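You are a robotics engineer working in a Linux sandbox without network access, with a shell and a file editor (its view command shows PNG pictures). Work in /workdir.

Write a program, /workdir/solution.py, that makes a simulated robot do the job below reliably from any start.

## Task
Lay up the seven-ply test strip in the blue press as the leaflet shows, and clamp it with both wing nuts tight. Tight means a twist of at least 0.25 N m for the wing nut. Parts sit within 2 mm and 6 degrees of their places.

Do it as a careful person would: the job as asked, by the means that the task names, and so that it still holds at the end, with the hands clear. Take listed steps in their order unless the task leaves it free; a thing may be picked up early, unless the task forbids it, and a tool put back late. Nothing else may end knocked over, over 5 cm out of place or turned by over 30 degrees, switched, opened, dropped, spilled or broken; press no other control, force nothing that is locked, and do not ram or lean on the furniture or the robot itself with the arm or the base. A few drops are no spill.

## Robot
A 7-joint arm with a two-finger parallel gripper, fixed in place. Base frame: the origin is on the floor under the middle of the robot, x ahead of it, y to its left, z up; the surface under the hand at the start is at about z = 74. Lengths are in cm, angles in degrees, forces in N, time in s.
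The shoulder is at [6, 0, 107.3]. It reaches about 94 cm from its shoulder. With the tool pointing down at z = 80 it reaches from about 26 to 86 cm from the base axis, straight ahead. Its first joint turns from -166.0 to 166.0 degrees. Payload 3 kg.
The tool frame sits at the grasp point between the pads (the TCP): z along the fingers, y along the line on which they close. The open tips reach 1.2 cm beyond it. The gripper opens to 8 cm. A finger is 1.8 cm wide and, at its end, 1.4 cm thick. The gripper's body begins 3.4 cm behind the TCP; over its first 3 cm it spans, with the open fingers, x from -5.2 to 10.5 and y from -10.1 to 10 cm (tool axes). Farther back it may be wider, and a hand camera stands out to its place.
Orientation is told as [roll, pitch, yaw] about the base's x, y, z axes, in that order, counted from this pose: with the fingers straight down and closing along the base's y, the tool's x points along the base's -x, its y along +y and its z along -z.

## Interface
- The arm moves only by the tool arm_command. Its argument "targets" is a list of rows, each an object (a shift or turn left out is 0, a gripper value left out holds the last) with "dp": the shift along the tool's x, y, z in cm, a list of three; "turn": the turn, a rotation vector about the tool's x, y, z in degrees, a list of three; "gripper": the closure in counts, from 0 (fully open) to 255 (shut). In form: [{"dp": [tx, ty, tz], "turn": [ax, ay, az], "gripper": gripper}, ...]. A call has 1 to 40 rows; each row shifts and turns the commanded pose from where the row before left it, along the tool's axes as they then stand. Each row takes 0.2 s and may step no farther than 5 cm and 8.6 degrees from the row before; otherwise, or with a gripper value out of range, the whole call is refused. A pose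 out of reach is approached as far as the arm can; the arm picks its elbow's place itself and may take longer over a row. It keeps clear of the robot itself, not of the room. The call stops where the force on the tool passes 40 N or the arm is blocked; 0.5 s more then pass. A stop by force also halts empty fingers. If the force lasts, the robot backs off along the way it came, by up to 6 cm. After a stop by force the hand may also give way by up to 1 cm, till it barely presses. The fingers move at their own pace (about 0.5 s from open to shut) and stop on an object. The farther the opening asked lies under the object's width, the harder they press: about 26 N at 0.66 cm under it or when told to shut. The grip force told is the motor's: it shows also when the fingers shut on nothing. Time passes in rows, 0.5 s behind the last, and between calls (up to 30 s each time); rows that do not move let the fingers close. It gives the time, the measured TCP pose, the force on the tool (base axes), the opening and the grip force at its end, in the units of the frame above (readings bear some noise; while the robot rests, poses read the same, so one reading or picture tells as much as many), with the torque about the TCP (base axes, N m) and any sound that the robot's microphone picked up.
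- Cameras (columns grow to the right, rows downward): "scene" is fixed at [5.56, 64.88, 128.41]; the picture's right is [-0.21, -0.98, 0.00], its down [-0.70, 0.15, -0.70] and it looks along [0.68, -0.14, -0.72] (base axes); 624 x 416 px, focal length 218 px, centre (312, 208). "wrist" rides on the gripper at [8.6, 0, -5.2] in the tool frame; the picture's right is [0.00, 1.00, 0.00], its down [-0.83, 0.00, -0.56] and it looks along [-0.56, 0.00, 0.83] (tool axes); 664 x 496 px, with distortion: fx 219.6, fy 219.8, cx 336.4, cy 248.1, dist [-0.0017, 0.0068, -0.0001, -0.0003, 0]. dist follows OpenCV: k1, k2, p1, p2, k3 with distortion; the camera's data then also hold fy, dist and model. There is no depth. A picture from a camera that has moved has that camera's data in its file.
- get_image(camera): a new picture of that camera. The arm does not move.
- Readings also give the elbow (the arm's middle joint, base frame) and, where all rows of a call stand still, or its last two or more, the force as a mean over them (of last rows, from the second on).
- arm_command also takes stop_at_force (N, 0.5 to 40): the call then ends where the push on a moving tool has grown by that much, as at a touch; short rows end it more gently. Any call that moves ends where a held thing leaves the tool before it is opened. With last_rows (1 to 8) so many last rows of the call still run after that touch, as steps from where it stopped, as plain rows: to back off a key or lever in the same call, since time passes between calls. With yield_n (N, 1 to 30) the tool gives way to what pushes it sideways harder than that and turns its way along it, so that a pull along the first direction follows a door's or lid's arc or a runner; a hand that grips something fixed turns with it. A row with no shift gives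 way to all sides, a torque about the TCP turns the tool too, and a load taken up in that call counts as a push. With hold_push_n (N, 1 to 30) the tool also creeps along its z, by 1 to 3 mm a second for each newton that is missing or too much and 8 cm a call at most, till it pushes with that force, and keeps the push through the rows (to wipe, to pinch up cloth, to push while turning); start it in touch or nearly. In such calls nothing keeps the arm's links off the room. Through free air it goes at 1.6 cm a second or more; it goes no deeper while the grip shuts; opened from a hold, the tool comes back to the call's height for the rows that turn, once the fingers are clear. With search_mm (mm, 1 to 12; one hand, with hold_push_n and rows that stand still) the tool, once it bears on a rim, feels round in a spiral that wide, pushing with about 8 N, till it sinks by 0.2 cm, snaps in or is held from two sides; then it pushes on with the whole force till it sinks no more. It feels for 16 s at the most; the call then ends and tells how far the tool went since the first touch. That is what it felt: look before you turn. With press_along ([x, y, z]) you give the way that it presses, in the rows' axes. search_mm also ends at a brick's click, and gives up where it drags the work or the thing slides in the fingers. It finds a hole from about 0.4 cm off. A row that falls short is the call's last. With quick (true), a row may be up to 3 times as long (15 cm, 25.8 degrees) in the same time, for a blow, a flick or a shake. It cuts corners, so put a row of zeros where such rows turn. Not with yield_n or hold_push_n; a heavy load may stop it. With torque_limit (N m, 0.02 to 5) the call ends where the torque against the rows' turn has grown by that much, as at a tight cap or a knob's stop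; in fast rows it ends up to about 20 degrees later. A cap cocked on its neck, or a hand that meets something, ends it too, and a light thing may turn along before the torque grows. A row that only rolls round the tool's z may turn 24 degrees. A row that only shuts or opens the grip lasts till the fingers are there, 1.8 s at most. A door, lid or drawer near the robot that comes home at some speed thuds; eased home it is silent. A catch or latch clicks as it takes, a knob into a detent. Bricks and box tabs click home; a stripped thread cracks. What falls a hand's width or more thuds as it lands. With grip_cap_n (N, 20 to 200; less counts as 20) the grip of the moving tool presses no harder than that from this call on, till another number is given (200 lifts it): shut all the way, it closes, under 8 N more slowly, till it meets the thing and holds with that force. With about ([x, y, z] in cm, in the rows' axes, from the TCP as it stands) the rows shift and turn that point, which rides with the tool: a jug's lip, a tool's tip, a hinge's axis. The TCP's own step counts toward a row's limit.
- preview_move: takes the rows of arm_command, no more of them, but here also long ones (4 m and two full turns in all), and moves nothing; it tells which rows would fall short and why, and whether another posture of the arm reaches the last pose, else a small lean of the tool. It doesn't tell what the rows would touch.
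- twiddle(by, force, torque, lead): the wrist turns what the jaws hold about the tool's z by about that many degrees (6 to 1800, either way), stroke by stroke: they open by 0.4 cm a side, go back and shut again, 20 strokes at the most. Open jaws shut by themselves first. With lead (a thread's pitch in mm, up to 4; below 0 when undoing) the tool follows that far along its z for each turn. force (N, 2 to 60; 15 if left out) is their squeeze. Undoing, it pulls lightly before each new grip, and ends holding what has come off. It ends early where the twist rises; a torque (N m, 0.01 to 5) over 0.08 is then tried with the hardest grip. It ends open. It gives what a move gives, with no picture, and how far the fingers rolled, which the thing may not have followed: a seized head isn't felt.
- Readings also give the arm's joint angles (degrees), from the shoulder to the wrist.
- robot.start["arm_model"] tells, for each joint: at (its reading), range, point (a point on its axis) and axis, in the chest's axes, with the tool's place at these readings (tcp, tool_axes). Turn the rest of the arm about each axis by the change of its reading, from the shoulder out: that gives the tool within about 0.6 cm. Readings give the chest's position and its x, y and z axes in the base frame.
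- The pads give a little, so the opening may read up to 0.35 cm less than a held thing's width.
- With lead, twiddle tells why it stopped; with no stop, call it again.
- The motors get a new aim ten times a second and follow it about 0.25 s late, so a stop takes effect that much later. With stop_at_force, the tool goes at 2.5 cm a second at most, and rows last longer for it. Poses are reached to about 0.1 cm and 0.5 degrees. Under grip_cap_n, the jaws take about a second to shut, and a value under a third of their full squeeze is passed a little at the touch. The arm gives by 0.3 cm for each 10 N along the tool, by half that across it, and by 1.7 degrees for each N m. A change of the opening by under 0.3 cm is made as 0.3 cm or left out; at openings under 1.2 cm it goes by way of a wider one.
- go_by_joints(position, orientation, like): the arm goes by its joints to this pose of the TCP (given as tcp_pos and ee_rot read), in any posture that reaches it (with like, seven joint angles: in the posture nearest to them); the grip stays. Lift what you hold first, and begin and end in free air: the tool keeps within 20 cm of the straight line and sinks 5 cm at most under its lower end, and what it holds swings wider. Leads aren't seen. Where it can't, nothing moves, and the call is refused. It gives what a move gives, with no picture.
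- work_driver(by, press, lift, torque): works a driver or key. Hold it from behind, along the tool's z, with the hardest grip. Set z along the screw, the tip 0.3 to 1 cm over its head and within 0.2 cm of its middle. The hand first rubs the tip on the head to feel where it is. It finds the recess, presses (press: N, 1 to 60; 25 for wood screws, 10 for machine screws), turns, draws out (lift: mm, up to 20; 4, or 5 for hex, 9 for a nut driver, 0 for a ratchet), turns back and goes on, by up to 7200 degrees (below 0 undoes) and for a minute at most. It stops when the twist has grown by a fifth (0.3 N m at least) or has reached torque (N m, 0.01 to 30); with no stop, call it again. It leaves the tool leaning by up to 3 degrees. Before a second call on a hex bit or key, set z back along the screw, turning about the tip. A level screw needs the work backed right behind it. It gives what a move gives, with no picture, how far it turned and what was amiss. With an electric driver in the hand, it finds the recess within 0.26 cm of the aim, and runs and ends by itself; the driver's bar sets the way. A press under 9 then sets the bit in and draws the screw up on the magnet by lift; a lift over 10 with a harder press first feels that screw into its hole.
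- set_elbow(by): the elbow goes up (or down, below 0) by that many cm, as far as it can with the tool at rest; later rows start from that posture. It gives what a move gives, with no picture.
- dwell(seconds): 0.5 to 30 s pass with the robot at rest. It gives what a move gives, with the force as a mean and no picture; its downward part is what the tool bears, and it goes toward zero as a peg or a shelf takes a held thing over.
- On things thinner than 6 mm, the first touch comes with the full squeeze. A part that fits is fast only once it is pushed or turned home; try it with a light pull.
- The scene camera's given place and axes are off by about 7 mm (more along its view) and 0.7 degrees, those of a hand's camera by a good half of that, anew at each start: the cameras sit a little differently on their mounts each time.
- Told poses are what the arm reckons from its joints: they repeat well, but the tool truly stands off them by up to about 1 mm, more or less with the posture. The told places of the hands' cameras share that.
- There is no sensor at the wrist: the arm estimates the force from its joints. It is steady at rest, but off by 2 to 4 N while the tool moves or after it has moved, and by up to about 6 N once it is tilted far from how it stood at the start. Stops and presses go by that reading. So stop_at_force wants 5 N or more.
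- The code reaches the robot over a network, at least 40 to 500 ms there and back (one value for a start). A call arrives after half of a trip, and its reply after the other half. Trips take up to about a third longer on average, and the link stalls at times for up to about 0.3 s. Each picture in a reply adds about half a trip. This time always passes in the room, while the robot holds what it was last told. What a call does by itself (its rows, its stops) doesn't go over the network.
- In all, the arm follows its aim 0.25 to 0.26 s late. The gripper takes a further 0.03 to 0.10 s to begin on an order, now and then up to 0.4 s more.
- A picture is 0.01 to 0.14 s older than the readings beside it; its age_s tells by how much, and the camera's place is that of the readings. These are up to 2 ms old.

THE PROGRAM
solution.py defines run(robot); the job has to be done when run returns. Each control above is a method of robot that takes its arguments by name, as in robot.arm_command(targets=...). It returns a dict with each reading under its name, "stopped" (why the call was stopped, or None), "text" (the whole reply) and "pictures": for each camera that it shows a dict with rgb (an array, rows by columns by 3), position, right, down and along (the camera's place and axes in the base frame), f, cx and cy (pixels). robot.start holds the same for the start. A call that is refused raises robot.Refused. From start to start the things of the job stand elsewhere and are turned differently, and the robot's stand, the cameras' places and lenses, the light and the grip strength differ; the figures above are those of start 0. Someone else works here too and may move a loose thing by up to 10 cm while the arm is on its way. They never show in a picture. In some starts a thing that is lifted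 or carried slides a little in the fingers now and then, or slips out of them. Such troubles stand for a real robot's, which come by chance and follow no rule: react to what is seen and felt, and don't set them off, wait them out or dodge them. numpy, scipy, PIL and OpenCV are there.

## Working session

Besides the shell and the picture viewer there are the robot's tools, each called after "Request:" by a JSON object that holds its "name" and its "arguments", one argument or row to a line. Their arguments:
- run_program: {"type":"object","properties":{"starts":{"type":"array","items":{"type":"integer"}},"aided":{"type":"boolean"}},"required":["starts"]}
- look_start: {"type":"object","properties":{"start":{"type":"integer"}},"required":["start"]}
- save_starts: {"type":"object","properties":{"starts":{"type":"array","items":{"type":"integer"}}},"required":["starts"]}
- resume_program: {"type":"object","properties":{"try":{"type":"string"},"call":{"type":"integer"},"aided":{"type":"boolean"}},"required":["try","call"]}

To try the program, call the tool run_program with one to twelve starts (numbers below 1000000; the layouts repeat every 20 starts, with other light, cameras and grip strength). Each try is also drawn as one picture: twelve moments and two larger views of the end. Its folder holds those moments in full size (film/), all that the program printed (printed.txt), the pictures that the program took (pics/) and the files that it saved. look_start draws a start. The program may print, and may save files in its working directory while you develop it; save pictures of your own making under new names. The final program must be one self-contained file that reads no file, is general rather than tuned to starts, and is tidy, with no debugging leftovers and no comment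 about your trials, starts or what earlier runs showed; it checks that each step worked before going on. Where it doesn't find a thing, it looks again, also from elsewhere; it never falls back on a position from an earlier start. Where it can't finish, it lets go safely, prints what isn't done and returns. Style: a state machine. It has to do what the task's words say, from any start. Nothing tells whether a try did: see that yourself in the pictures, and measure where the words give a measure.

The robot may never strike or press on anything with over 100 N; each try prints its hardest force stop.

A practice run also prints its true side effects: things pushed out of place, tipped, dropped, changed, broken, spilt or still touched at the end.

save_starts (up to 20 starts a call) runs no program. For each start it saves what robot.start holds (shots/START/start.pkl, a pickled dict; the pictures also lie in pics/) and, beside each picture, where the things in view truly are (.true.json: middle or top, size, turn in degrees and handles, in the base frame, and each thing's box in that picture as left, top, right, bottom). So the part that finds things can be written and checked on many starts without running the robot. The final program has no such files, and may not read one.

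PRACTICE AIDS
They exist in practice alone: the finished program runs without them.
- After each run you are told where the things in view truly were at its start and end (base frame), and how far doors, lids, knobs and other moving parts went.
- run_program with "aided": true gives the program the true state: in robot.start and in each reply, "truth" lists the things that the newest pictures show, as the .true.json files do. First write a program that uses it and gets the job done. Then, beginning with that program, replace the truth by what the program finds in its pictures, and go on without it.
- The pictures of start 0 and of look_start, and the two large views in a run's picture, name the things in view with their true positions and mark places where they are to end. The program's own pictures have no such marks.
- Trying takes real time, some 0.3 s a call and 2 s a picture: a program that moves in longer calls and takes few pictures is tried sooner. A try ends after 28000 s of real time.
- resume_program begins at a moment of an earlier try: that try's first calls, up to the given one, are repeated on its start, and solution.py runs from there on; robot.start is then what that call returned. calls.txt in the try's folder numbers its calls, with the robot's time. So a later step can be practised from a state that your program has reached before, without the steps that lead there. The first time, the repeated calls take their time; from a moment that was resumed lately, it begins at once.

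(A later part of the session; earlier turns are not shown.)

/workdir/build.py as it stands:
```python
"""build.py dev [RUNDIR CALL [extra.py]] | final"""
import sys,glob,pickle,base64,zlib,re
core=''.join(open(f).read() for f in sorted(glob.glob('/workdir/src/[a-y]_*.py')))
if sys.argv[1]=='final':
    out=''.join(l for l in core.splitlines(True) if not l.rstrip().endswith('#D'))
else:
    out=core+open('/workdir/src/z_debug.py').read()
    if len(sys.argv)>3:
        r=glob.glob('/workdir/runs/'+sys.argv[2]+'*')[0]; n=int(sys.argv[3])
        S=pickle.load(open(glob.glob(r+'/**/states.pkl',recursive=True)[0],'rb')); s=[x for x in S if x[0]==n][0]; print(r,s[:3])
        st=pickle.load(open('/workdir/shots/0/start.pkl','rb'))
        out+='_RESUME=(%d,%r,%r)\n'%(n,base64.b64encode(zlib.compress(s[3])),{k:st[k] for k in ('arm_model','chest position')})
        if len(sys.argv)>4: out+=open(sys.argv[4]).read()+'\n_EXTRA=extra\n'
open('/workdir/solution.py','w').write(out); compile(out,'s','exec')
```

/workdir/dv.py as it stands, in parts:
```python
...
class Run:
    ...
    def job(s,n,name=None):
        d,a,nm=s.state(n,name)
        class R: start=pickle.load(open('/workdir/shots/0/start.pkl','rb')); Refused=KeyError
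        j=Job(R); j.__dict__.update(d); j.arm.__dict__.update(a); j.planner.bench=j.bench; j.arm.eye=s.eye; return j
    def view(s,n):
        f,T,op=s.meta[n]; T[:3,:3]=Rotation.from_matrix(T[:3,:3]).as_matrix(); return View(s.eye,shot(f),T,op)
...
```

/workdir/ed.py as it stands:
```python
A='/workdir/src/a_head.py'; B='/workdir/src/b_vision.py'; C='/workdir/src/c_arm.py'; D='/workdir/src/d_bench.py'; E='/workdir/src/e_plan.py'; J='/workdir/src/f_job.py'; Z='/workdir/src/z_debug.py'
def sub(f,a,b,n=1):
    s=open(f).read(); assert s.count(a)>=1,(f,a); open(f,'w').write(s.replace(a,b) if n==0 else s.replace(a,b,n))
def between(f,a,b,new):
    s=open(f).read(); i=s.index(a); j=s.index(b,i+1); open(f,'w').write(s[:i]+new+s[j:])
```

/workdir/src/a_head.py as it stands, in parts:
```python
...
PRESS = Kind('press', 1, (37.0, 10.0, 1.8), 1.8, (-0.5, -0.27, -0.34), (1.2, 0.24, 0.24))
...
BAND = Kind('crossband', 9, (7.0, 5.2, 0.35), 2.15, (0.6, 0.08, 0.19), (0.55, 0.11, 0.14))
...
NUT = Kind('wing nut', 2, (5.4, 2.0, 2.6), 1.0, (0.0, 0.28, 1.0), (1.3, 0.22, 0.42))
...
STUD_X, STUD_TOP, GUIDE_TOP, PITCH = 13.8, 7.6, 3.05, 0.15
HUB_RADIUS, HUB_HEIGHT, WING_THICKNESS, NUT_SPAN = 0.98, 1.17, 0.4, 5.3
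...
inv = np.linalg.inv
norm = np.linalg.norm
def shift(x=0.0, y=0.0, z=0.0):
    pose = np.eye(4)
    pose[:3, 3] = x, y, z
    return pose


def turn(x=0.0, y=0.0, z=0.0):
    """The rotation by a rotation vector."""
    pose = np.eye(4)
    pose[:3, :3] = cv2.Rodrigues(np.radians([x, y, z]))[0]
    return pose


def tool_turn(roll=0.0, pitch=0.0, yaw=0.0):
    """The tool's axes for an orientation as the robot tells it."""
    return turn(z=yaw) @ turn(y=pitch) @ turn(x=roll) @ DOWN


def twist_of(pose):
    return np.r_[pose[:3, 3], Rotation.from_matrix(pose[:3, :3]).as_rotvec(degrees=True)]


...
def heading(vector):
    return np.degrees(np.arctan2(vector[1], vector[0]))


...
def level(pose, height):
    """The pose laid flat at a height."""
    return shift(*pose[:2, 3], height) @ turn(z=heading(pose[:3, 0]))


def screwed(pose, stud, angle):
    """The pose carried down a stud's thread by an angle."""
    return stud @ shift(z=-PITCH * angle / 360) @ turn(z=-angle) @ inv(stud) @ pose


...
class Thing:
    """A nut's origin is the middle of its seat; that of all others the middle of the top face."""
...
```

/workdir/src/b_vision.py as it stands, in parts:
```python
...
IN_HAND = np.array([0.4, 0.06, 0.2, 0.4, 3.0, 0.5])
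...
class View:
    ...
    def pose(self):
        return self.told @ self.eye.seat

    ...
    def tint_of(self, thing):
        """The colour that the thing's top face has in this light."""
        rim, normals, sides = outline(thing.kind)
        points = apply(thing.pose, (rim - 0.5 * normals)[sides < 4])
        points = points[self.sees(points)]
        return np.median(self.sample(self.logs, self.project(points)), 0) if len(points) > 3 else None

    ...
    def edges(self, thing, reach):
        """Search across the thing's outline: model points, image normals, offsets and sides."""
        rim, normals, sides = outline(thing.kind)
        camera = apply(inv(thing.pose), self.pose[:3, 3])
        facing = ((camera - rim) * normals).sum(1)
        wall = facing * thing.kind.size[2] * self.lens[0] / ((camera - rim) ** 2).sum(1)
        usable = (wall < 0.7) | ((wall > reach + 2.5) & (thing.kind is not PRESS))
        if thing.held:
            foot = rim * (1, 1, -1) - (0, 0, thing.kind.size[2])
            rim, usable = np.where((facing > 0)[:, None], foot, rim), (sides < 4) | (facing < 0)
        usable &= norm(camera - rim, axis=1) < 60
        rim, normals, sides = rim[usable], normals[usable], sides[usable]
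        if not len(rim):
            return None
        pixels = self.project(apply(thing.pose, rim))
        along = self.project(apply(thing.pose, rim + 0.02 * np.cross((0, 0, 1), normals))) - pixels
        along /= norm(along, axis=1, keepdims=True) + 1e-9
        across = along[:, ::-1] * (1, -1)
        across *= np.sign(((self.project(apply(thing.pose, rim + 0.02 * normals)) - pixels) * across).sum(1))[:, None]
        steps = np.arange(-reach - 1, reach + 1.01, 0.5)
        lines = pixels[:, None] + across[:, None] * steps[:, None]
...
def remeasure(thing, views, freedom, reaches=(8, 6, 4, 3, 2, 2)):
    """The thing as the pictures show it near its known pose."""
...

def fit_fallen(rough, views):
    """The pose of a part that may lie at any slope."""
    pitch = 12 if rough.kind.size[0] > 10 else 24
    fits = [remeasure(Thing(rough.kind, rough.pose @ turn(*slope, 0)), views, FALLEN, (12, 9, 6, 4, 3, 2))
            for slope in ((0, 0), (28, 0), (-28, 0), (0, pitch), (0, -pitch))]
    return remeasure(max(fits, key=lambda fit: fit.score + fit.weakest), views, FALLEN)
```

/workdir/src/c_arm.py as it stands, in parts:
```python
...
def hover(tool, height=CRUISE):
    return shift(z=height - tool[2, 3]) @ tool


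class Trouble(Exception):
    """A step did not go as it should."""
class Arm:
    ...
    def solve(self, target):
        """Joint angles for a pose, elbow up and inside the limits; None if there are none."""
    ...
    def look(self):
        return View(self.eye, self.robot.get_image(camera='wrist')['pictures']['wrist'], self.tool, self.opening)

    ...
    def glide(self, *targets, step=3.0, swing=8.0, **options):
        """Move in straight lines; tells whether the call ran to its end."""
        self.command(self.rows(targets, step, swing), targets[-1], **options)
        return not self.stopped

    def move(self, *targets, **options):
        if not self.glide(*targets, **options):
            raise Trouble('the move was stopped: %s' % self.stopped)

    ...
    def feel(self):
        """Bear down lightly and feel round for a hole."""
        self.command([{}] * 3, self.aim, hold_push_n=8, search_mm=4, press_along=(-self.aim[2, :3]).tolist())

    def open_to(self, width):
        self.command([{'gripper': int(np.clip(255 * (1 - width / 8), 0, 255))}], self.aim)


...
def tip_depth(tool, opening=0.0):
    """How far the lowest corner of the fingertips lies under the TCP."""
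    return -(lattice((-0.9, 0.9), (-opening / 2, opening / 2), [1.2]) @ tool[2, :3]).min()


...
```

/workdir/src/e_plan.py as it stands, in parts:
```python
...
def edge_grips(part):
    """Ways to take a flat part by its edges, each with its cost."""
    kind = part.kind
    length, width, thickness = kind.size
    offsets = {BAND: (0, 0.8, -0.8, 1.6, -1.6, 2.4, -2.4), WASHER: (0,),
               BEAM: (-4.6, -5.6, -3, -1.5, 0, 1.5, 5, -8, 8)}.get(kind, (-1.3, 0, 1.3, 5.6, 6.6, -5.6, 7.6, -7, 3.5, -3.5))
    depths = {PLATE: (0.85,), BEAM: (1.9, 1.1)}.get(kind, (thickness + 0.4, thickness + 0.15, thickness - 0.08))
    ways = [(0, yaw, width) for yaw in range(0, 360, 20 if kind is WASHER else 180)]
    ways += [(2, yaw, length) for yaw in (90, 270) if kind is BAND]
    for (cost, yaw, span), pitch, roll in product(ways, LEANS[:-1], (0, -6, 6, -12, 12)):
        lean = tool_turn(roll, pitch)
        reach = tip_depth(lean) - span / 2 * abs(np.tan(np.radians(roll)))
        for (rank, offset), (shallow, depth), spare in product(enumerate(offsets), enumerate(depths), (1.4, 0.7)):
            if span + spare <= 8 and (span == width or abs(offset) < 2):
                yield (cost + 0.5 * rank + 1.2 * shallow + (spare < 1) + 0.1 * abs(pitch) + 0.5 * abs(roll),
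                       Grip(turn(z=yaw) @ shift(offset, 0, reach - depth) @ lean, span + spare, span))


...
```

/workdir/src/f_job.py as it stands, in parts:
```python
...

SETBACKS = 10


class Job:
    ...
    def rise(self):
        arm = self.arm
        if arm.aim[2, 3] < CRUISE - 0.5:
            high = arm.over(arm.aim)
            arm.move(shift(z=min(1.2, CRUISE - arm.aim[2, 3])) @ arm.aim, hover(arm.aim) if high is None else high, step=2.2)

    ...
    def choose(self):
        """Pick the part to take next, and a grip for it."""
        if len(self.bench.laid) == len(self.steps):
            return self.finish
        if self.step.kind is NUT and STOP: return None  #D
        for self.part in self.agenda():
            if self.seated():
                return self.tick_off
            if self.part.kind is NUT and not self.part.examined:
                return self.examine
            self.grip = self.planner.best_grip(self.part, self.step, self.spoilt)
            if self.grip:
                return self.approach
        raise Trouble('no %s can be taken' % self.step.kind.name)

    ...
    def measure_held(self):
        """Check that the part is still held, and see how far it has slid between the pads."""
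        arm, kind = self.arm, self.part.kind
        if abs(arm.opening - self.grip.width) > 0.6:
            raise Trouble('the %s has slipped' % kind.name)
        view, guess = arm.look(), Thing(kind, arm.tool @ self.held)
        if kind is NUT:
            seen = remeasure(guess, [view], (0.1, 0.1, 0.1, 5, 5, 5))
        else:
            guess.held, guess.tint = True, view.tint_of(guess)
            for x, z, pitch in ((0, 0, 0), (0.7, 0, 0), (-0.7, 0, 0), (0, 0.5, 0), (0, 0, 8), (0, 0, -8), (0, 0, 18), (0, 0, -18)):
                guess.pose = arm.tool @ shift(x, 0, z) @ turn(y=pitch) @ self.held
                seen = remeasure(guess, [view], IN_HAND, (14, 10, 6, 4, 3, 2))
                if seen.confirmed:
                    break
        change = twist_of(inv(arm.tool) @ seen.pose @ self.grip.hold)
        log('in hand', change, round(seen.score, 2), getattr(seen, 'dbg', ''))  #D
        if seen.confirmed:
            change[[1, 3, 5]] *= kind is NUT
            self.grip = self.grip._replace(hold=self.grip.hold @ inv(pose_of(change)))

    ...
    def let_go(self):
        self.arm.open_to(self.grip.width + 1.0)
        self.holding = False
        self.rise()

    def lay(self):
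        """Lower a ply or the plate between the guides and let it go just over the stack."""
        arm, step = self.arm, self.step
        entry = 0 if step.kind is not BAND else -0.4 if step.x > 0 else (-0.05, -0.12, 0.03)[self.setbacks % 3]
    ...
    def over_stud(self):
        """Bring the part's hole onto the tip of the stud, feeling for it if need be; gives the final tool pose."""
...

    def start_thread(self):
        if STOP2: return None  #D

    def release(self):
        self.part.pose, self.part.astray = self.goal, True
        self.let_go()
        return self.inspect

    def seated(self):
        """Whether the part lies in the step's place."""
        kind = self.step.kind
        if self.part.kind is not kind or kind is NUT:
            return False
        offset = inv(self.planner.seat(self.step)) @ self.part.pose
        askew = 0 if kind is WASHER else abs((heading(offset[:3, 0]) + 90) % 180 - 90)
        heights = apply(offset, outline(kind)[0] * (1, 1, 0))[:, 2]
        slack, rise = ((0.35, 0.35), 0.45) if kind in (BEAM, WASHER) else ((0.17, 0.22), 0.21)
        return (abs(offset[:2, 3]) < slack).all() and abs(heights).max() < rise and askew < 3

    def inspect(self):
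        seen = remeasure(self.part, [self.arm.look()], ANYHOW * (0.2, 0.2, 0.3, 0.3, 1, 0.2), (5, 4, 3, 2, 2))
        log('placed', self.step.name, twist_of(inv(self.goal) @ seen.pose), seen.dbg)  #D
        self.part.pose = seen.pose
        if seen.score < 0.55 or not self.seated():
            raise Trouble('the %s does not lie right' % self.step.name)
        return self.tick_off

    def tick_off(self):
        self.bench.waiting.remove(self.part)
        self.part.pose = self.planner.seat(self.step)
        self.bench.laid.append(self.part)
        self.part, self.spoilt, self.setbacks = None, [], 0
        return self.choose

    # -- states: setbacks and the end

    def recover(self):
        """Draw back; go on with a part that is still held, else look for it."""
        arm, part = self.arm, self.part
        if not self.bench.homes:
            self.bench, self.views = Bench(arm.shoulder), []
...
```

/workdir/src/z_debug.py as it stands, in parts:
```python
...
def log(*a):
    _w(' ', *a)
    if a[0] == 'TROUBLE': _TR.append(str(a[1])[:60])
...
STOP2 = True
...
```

View /workdir/v/m.png

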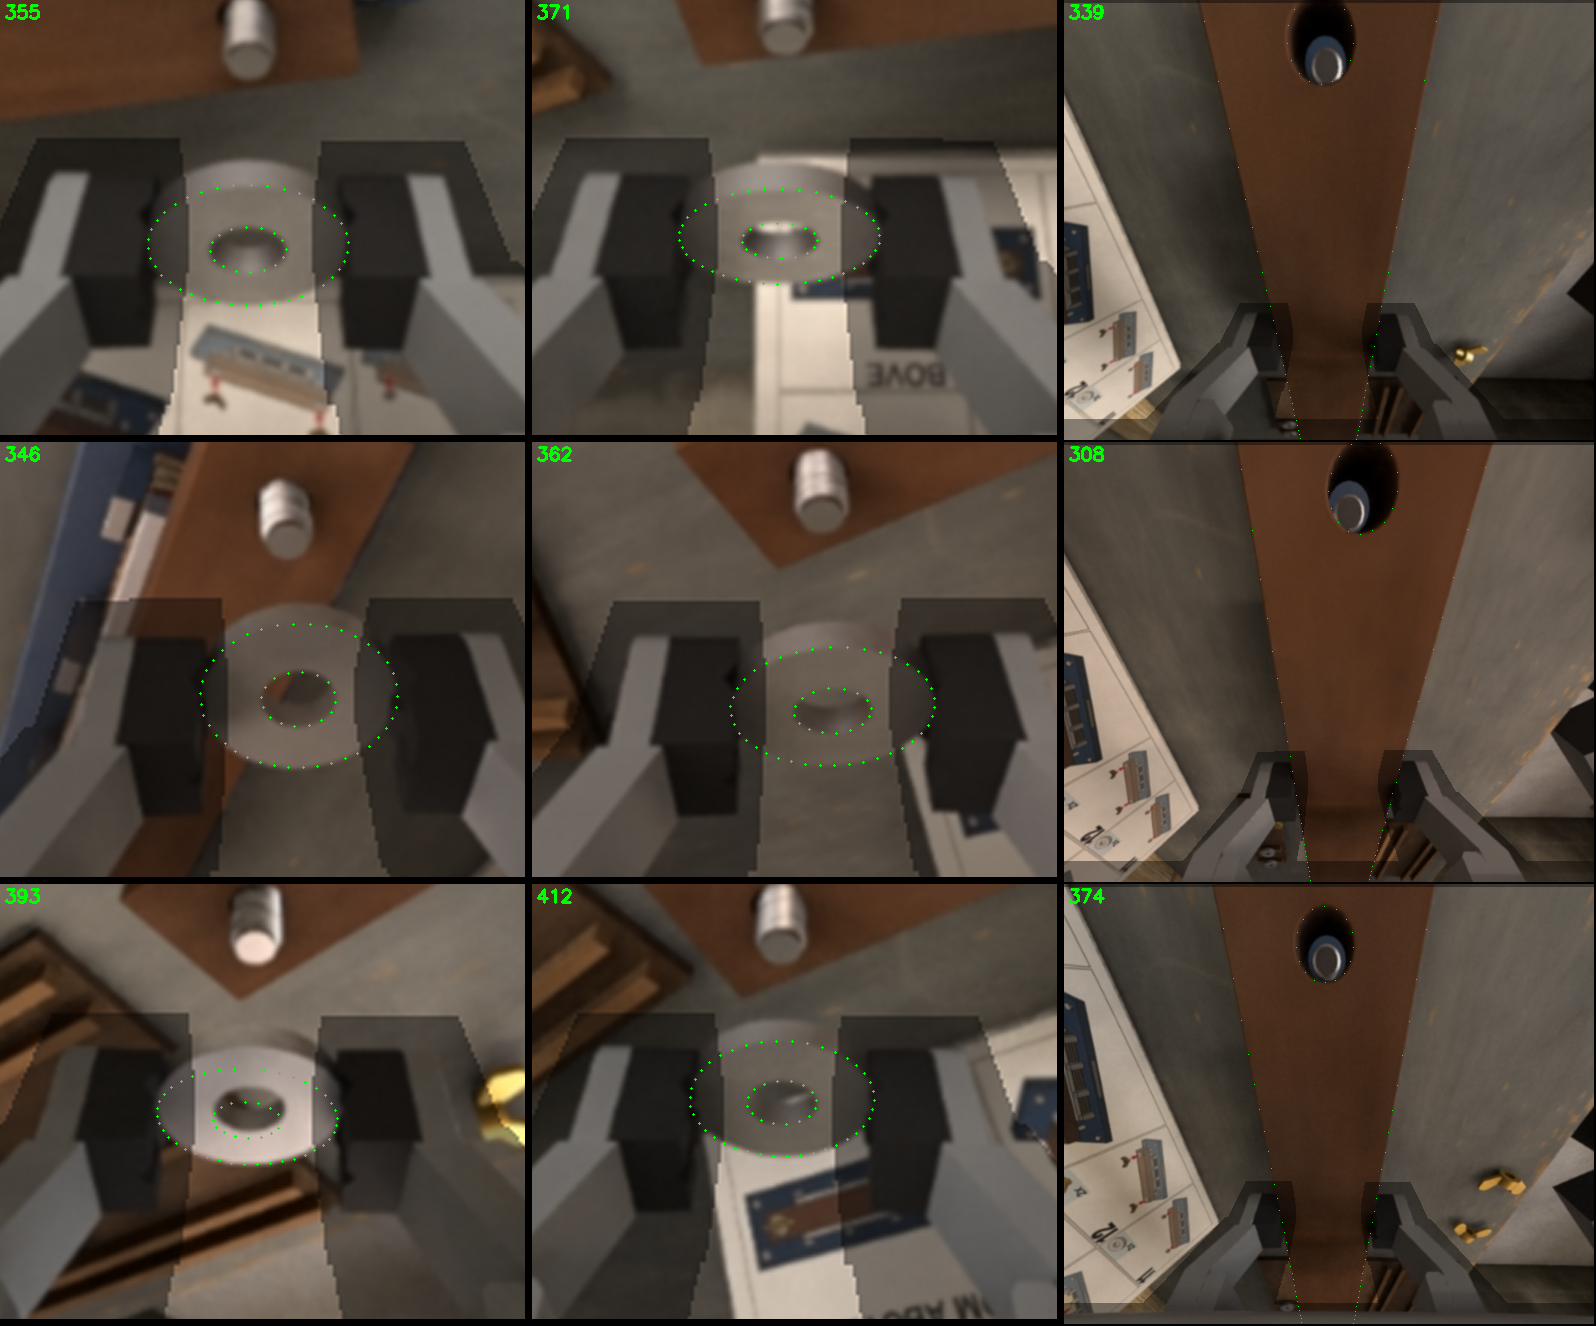

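```bash
cd /workdir && python - <<'X'
from ed import *
between(B,"        if thing.held:","        if not len(rim):","""        feet = (wall >= 0.7) & (sides < 4) & thing.held
        rim = np.vstack([rim[usable], rim[feet] * (1, 1, -1) - (0, 0, thing.kind.size[2])])
        normals, sides = np.vstack([normals[usable], normals[feet]]), np.r_[sides[usable], sides[feet]]
""")
sub(B,"""        usable = (wall < 0.7) | ((wall > reach + 2.5) & (thing.kind is not PRESS))
""","""        usable = (wall < 0.7) | ((wall > reach + 2.5) & (thing.kind is not PRESS))
        usable &= norm(camera - rim, axis=1) < 60
""")
sub(B,'''def fit_fallen(''','''def fit_held(part, view):
    """The pose of a part in the hand, which may have slid or pivoted between the pads."""
    if part.kind is NUT:
        return remeasure(part, [view], (0.1, 0.1, 0.1, 5, 5, 5))
    part.held, part.tint = True, view.tint_of(part)
    held, fits = inv(view.tool) @ part.pose, [remeasure(part, [view], IN_HAND, (4, 3, 2, 2))]
    for x, z, pitch in ((0, 0, 0), (0.7, 0, 0), (-0.7, 0, 0), (0, 0.5, 0), (0, 0, 8), (0, 0, -8), (0, 0, 18), (0, 0, -18)):
        if fits[-1].score > 0.88:
            break
        part.pose = view.tool @ shift(x, 0, z) @ turn(y=pitch) @ held
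        fits.append(remeasure(part, [view], IN_HAND, (14, 10, 6, 4, 3, 2)))
    return max(fits, key=lambda fit: fit.score + 0.06 * (fit is fits[0]))


def fit_fallen(''')
between(J,"        view, guess = arm.look(), Thing(kind","        change = twist_of","        seen = fit_held(Thing(kind, arm.tool @ self.held), arm.look())\n")
X
cat > t4.py <<'E'
from dv import *
for name in ('012_start5','012_start6','012_start0','012_start1'):
    r=Run(name); out={}
    for k,s in enumerate(r.S):
        if s[1]=='carry' and r.S[k-1][1]=='grasp':
            j=r.job(s[0],'carry'); n=min(x for x in r.meta if x>s[0])
            if j.part.kind is NUT or n>s[0]+4: continue
            v=r.view(n); seen=fit_held(Thing(j.part.kind,v.tool@j.held),v); c=twist_of(inv(v.tool)@seen.pose@j.grip.hold)
            out.setdefault(j.part.kind.name[:5],[]).append('%d:%.2f,%.2f,%.1f(%.1f %.1f)'%(n,c[0],c[2],c[4],seen.score,seen.weakest))
    print(name)
    for k,v in out.items(): print('  ',k,' '.join(v))
E
python t4.py
```

```text
012_start5
   face  40:-0.01,-0.14,0.1(1.0 0.9) 272:0.02,-0.01,0.1(1.0 1.0)
   cross 60:-0.04,-0.02,-0.1(1.0 1.0) 80:-0.08,0.02,-0.0(1.0 0.9) 98:-0.10,0.08,-0.0(0.9 0.8) 137:-0.06,0.05,-0.0(1.0 0.9) 159:-0.09,0.01,-0.1(1.0 0.9) 179:-0.05,0.02,0.1(0.8 0.8) 215:-0.03,-0.02,-0.3(0.9 1.0) 233:-0.06,0.03,0.1(1.0 0.9) 252:-0.03,-0.02,-0.1(1.0 0.9)
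   core  122:0.03,-0.02,-0.0(1.0 0.9) 197:-0.03,-0.04,-0.1(1.0 1.0)
   press 302:0.02,0.11,-0.2(1.0 1.0)
   clamp 339:-0.05,0.11,0.0(0.8 1.0)
   washe 355:-0.03,0.02,-0.3(0.9 0.9) 371:-0.01,-0.00,0.1(0.9 0.8)
012_start6
   face  40:0.04,-0.01,-0.0(1.0 1.0) 258:0.01,-0.02,-0.0(1.0 1.0)
   cross 55:-0.06,0.00,0.2(1.0 0.9) 73:-0.09,-0.00,0.1(1.0 0.8) 92:-0.15,-0.00,0.1(1.0 1.0) 127:-0.02,-0.02,0.1(1.0 0.8) 146:-0.07,0.58,0.4(0.9 0.8) 166:-0.10,0.01,0.3(0.9 1.0) 201:-0.02,0.59,0.5(1.0 0.8) 221:-0.05,0.03,0.1(0.9 0.7) 240:-0.06,-0.05,-0.2(1.0 1.0)
   core  111:0.03,0.02,0.1(1.0 0.9) 185:-0.00,-0.03,-0.2(1.0 0.9)
   press 273:0.02,0.05,0.0(1.0 0.9)
   clamp 308:0.02,-0.02,-0.1(1.0 0.9)
   washe 346:0.01,-0.10,-1.7(1.0 0.9) 362:-0.01,0.02,0.2(0.8 0.8)
012_start0
   face  42:0.00,0.03,0.0(1.0 1.0)
   cross 61:-0.05,-0.03,0.1(0.9 0.7) 79:-0.09,0.02,0.1(1.0 0.9) 97:0.06,0.65,-0.4(1.0 1.0) 148:-0.02,-0.02,0.2(0.9 0.8) 168:-0.12,-0.02,0.2(1.0 0.9) 187:0.03,0.02,0.1(1.0 1.0) 233:-0.07,-0.01,0.1(0.9 0.7) 251:-0.08,-0.02,0.1(1.0 0.8)
   core  126:-0.08,0.28,1.6(1.0 1.0) 215:-0.03,-0.01,0.1(1.0 1.0)
012_start1
   face  40:0.02,-0.06,-0.1(1.0 1.0) 260:-0.06,-0.01,0.0(1.0 1.0)
   cross 56:-0.07,0.07,0.0(1.0 1.0) 74:-0.02,-0.00,0.3(1.0 0.9) 94:0.11,-0.02,-0.1(1.0 1.0) 127:-0.04,0.03,0.1(1.0 1.0) 147:0.07,-0.04,0.2(0.9 0.8) 167:0.04,0.01,0.0(1.0 1.0) 201:-0.02,-0.01,0.2(1.0 1.0) 221:-0.00,-0.01,0.2(1.0 0.9) 241:0.08,-0.04,-0.4(0.8 0.4)
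   core  112:0.03,-0.03,-0.2(1.0 1.0) 186:0.06,-0.01,0.1(0.9 0.9)
   press 275:0.01,0.05,0.0(1.0 1.0)
   clamp 374:-0.01,-0.03,0.1(0.9 0.9)
   washe 393:-0.04,0.08,-1.3(1.0 0.9) 412:0.04,0.01,-0.0(0.9 0.8)
```

```bash
cd /workdir && python - <<'X'
from ed import *
sub(E,"(thickness + 0.4, thickness + 0.15, thickness - 0.08)","(thickness + 0.55, thickness + 0.2, thickness - 0.08)")
sub(J,"""        self.holding = False
        arm.open_to(0)
        way =""","""        self.holding = False
        low = hover(arm.aim, self.goal[2, 3] - BAND.size[2] + 0.1 + tip_depth(arm.aim, BAND.size[1]))
        if arm.aim[2, 3] > low[2, 3] + 0.05:
            arm.move(low)
        arm.open_to(0)
        way =""")
between(J,"    def start_thread(self):","    def release(self):",'''    def start_thread(self):
        """Set the nut on the stud's tip, turn it under a light push, and try it with a light pull."""
        arm, nut, stud = self.arm, self.part, self.planner.seat(self.step)
        self.over_stud()
        if arm.glide(shift(z=-1.3) @ arm.aim, step=0.1, stop_at_force=7):
            raise Trouble('the nut has missed the stud')
        log('touch', twist_of(inv(stud) @ arm.tool @ self.held))  #D
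        if self.refusals:
            arm.feel()
        arm.glide(*(screwed(arm.aim, stud, angle) for angle in np.arange(7.5, 271, 7.5)), hold_push_n=5)
        log('first', twist_of(inv(stud) @ arm.tool @ self.held))  #D
        yaw = heading((arm.tool @ self.held)[:3, 0])
        if arm.glide(shift(z=0.7) @ arm.aim, step=0.05, stop_at_force=10):
            raise Trouble('the thread has not caught')
        log('pulled', twist_of(inv(stud) @ arm.tool @ self.held))  #D
        arm.open_to(NUT_SPAN + 1.3)
        nut.pose = shift(*stud[:2, 3], self.bench.press.pose[2, 3] + STUD_TOP - 0.75 * PITCH) @ turn(z=yaw)
        self.holding = False
        return self.tick_off

    def face_wings(self, nut):
        """The pose for a grip on a threaded nut's wing tips that leaves the wrist room to turn on."""
        tools = [nut.pose @ shift(z=1.6) @ tool_turn(yaw=yaw) for yaw in (90, 270)]
        ways = [(abs(joints[6] + 120), joints[6], tool) for tool in tools for joints in [self.arm.solve(tool)] if joints is not None]
        if not ways:
            raise Trouble('a nut is out of reach')
        return min(ways, key=lambda way: way[0])[1:]

    def stroke(self, nut, angle, pace):
        """Turn a threaded nut by its wing tips; tells how far it went and whether the twist ended it."""
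        arm = self.arm
        wrist, tool = self.face_wings(nut)
        back = wrist - arm.joints[6]
        arm.move(*([hover(arm.aim, tool[2, 3]) @ turn(z=back / 2)] if abs(back) > 90 else []), tool, step=1.0, swing=8.5)
        arm.open_to(0)
        log('wings', arm.opening, arm.joints[6], back)  #D
        if abs(arm.opening - NUT_SPAN) > 0.35:
            raise Trouble('the grip missed the wings')
        arm.glide(*(screwed(tool, nut.pose, angle * share) for share in (0.25, 0.5, 0.75, 1)), swing=pace, torque_limit=TWIST)
        turned = (heading(tool[:3, 0]) - heading(arm.tool[:3, 0]) + 90) % 360 - 90
        twist, bit = arm.reply['wrist_torque'][2], bool(arm.stopped)
        nut.pose = screwed(nut.pose, nut.pose, turned)
        arm.open_to(NUT_SPAN + 1.3)
        log('stroke', turned, twist, arm.reply['wrist_torque'][2], bit, nut.pose[2, 3] - self.bench.press.pose[2, 3])  #D
        return turned, bit

    def run_down(self):
        """Spin the nut down until it is just clear of its washer, so that the beam stays level."""
        nut, seat = self.bench.laid[-1], self.planner.seat(self.steps[len(self.bench.laid) - 1])
        while nut.pose[2, 3] > seat[2, 3] + 0.2:
            if self.stroke(nut, 180, 8.5)[1]:
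                break
        self.rise()
        log('run down', twist_of(inv(nut.pose) @ remeasure(nut, [self.arm.look()], (0.1, 0.1, 0.5, 2, 2, 15)).pose))  #D
        return self.choose

''')
sub(J,"""        self.part.pose = self.planner.seat(self.step)
        self.bench.laid.append(self.part)
        self.part, self.spoilt, self.setbacks = None, [], 0
        return self.choose
""","""        threaded = self.part.kind is NUT
        if not threaded:
            self.part.pose = self.planner.seat(self.step)
        self.bench.laid.append(self.part)
        self.part, self.spoilt, self.setbacks = None, [], 0
        return self.run_down if threaded else self.choose
""")
sub(J,"SETBACKS = 10\n","SETBACKS = 10\nTWIST = 0.6\n")
sub(J,"            return self.finish\n","            return None if STOP2 else self.tighten  #D\n            return self.tighten\n")
X
python build.py dev 012_start6 408
```

```text
/workdir/runs/012_start6 (408, 'start_thread', 17)
```

Request:
{"name": "resume_program", "arguments": {
  "try": "012_start6",
  "call": 408
}}

```text
start 6: the program ran to its end; ended at 1069 s after 159 calls; force stops 0; side effects: none; picture: runs/016_start6/film.png
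truly, at the start (base frame, cm): face veneer middle [58.2, 3.5, 75.9], turned -71.0 degrees; crossband middle [-1.4, 59.3, 76.0], turned -52.0 degrees; crossband middle [4.7, 52.4, 76.0], turned -49.0 degrees; crossband middle [10.7, 45.4, 76.0], turned -50.0 degrees; core veneer middle [65.9, 6.4, 75.9], turned -69.0 degrees; crossband middle [4.9, 64.7, 76.0], turned -47.0 degrees; crossband middle [10.9, 57.8, 76.0], turned -49.0 degrees; crossband middle [17.0, 50.8, 76.0], turned -49.0 degrees; core veneer middle [81.3, 12.0, 75.9], turned -70.0 degrees; crossband middle [11.2, 70.2, 76.0], turned -52.0 degrees; crossband middle [17.2, 63.2, 76.0], turned -51.0 degrees; crossband middle [23.2, 56.3, 76.0], turned -47.0 degrees; face veneer middle [73.5, 9.4, 75.9], turned -70.0 degrees; pressure plate middle [27.8, 27.4, 74.5], turned -48.0 degrees; clamp beam middle [39.9, 27.4, 75.5], turned -40.0 degrees; thick washer middle [25.8, 74.9, 75.8], turned -48.0 degrees
truly, at the end (base frame, cm): pressure plate middle [45.7, 37.1, 78.5], turned -45.0 degrees; clamp beam middle [45.6, 37.1, 80.5], turned -45.0 degrees; thick washer middle [55.4, 27.3, 82.2], turned -93.0 degrees; wing nut middle [55.4, 27.4, 83.8], turned -135.0 degrees; wing nut middle [35.9, 46.9, 83.9], turned 74.0 degrees; long stick board middle [69.7, 7.8, 74.9], turned -70.0 degrees; leaflet middle [66.2, 58.0, 87.3], turned -49.0 degrees
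laid 19 t 1068.9 ['the thread has not caught', 'there is no clear way', 'there is no clear way']
```

```bash
cd /workdir && grep -E "^  [a-zA-Z]|^==|STOP|sound|Error|File" runs/016_start6/log.txt | sed -e 's/joints allow[^]]*]//' -e 's/the commanded pose.*//' -e 's/  */ /g' | cut -c1-170
```

```text
== start_thread [17 laid] after call 408 t=0 cpu=1
 #410 arm t=658 p=[35.83, 46.85, 85.03] r=[1.8, -2.3, -104.9] F=[-0.7, 4.1, 1.0] T=[-0.13, -0.14, -0.11] w=5.33 g=37 STOP stopped in row 10: the force on the tool changed
 touch [-0. 0.07 0.86 -0.03 -0.22 30.35]
 first [ 0.02 -0.02 0.73 0.32 -0.17 119.74]
 #412 arm t=669 p=[35.85, 46.88, 84.9] r=[1.7, -2.5, -15.4] F=[-2.0, 5.7, 1.1] T=[-0.09, -0.08, -0.11] w=5.33 g=38 STOP stopped in row 11: the force on the tool changed b
 pulled [ 0.01 -0.02 0.73 0.38 -0.06 119.84]
== tick_off [17 laid] after call 413 t=670 cpu=1
== run_down [18 laid] after call 413 t=670 cpu=1
 wings 5.33 -107.3 -163.88838740628765
 stroke 179.7736041258388 0.1 0.1 False 7.41259433161423
 wings 5.3 -107.1 -164.2147687499624
 stroke 179.90000000000003 0.04 0.0 False 7.337635998280888
 wings 5.3 -106.6 -165.01476004220999
 stroke 180.10000000000002 -0.06 -0.12 False 7.26259433161421
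 wings 5.3 -106.1 -165.1147605254632
 stroke 179.79999999999995 0.07 0.05 False 7.187677664947529
 wings 5.3 -105.7 -166.01474717818104
 stroke 180.0 0.31 0.25 False 7.112677664947512
 wings 5.33 -105.4 -166.2147430159364
 stroke 180.20000000000005 -0.07 -0.07 False 7.037594331614159
 wings 5.33 -104.8 -165.91474803867928
 stroke 179.8 -0.08 -0.11 False 6.962677664947478
 wings 5.33 -105.0 -165.51473463100757
 stroke 180.10000000000002 0.09 0.09 False 6.8876359982808
 wings 5.33 -105.3 -165.81473500782693
 stroke 180.0 -0.1 -0.16 False 6.812635998280783
 run down [ 0. 0.03 -0. -0.22 0.43 -0.7 ]
== choose [18 laid] after call 451 t=798 cpu=2
== examine [18 laid] after call 451 t=798 cpu=2
 nut [ 37.37 60.14 75.9 26.87 -116.58 -112.38] tilt 92.42365589322634 [36.87 61.23 75.85] 0.8141470056181104
== choose [18 laid] after call 457 t=806 cpu=2
 grip wing nut 8.81 (array([ 36.67, 61.69, 76.46, -39.73, 25.53, 109.15]), 6.8)
== approach [18 laid] after call 457 t=806 cpu=12
 locate [ 37.4 60.17 76. 27.03 -116.99 -111.96] 0.8213557085040933 
 locate [ 37.41 60.13 76.12 27.01 -117.54 -111.52] 0.8441123744845885 
== grasp [18 laid] after call 462 t=821 cpu=12
== carry [18 laid] after call 465 t=826 cpu=12
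 in hand [ 0.04 -0.04 0.03 0.13 -0.98 1.49] 0.91 
 in hand [ 0.33 0.07 0.09 -0.13 -6.4 -1.6 ] 0.78 
 in hand [ 0.09 -0.03 -0.02 -0.68 -2.41 0.24] 0.81 
== park [18 laid] after call 470 t=835 cpu=13
== choose [18 laid] after call 474 t=842 cpu=13
== examine [18 laid] after call 474 t=842 cpu=13
 nut [ 21.22 35.66 73.93 0.02 2.5 100.98] tilt 2.1903765593689326 [21.25 35.7 75.13] 0.7636660492938387
== choose [18 laid] after call 479 t=848 cpu=14
 grip wing nut 0.14 (array([ 21.26, 35.71, 75.53, -2.31, -2.28, -168.98]), 6.699999999999999)
== approach [18 laid] after call 479 t=848 cpu=14
 locate [ 21.16 35.61 73.81 0.35 2.78 101.04] 0.6193578865225068 
 locate [ 21.16 35.62 73.86 0.42 0.55 101.07] 0.7221862628537553 
== grasp [18 laid] after call 484 t=856 cpu=15
== carry [18 laid] after call 487 t=862 cpu=15
 in hand [ 0.01 -0.02 0.07 0.08 0.3 -0.55] 0.87 
 in hand [-0.14 0.03 0.13 0.44 4.7 0.19] 0.75 
== start_thread [18 laid] after call 490 t=866 cpu=15
 #493 arm t=870 p=[55.48, 27.46, 85.04] r=[0.4, -5.0, -135.5] F=[0.0, 1.6, 0.7] T=[-0.09, -0.12, 0.15] w=5.33 g=38 STOP stopped in row 10: the force on the tool changed b
 touch [ 0.03 -0. 0.77 0.09 -0.02 -0.08]
 first [ 0.03 0.06 0.71 0.17 0.3 89.83]
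 TROUBLE the thread has not caught
== recover [18 laid] after call 495 t=882 cpu=15
== carry [18 laid] after call 497 t=884 cpu=15
 in hand [ 0.01 0.06 -0.16 0.42 -2.25 1.11] 0.85 
 TROUBLE there is no clear way
== recover [18 laid] after call 498 t=884 cpu=16
== carry [18 laid] after call 499 t=886 cpu=16
 in hand [ 0.09 -0. -0.05 -0.19 -2.8 0.56] 0.85 
 TROUBLE there is no clear way
== recover [18 laid] after call 500 t=886 cpu=17
== carry [18 laid] after call 501 t=888 cpu=17
 in hand [ 0.05 0.01 -0.03 0.26 -1.08 0.71] 0.87 
 in hand [ 0.06 -0.15 0.01 -2.27 -0.09 -1.67] 0.87 
== park [18 laid] after call 504 t=892 cpu=17
 #506 arm t=896 p=[21.5, 35.75, 75.65] r=[-1.4, 1.2, 110.2] F=[-1.0, 1.0, 2.1] T=[-0.08, -0.17, -0.17] w=5.33 g=38 STOP stopped in row 5: the force on the tool changed by
== choose [18 laid] after call 508 t=899 cpu=17
== examine [18 laid] after call 508 t=899 cpu=17
 nut [21.63 35.75 73.94 -0.54 2.15 20.07] tilt 2.202929793085471 [21.67 35.77 75.14] 0.812219451357252
== choose [18 laid] after call 513 t=908 cpu=18
 grip wing nut 0.01 (array([ 21.69, 35.78, 75.54, 1.32, 2.22, 110.06]), 6.699999999999999)
== approach [18 laid] after call 513 t=908 cpu=18
 locate [21.57 35.78 73.89 -0.19 2.04 20.22] 0.8637404103024022 
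 locate [21.6 35.78 73.97 0.44 0.25 19.98] 0.8746901647056855 
== grasp [18 laid] after call 518 t=914 cpu=19
== carry [18 laid] after call 521 t=920 cpu=19
 in hand [ 0.07 -0.07 -0.03 -1.23 -1.03 0.15] 0.86 
 in hand [-0.03 0.06 0.15 2.11 1.95 -0.85] 0.74 
== start_thread [18 laid] after call 524 t=925 cpu=19
 #526 arm t=929 p=[55.32, 27.32, 84.93] r=[0.5, -0.8, -135.7] F=[-1.9, 3.7, 2.7] T=[-0.26, -0.13, 0.18] w=5.33 g=37 STOP stopped in row 11: the force on the tool changed 
 touch [ 0.06 0.02 0.71 -0.02 -0.28 0.15]
 first [ 0.06 0.07 0.58 0.44 -0.16 89.85]
 #528 arm t=940 p=[55.38, 27.31, 84.8] r=[0.4, -1.0, -46.0] F=[-3.1, 5.1, 1.4] T=[-0.07, -0.26, 0.02] w=5.33 g=38 STOP stopped in row 11: the force on the tool changed by
 pulled [ 0.06 0.07 0.58 0.44 -0.16 89.85]
== tick_off [18 laid] after call 529 t=941 cpu=19
== run_down [19 laid] after call 529 t=941 cpu=19
 wings 5.3 -108.5 -160.8999811655217
 stroke 179.87537359491512 -0.04 -0.07 False 7.412551927668787
 wings 5.3 -108.1 -160.72459811026926
 stroke 180.0 -0.06 -0.04 False 7.337551927668784
 wings 5.3 -108.1 -160.72459439406822
 stroke 180.10000000000002 -0.06 -0.08 False 7.26251026100212
 wings 5.3 -108.3 -160.72459528284418
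 stroke 180.0 -0.07 -0.12 False 7.187510261002117
 wings 5.33 -107.8 -160.92459153219806
 stroke 179.90000000000003 0.06 0.02 False 7.11255192766879
 wings 5.33 -107.9 -161.02458314206683
 stroke 179.89999999999998 0.07 0.08 False 7.037593594335462
 wings 5.33 -107.1 -161.02457474009404
 stroke 179.70000000000005 -0.09 -0.04 False 6.962718594335456
 wings 5.33 -107.6 -160.5245571206244
 stroke 180.0 0.04 0.04 False 6.887718594335453
 wings 5.33 -107.7 -160.92455330043958
 stroke 179.79999999999995 -0.08 -0.1 False 6.812801927668787
 run down [-0.01 0.01 -0.12 0.06 0.81 -0.72]
== choose [19 laid] after call 567 t=1069 cpu=20
```

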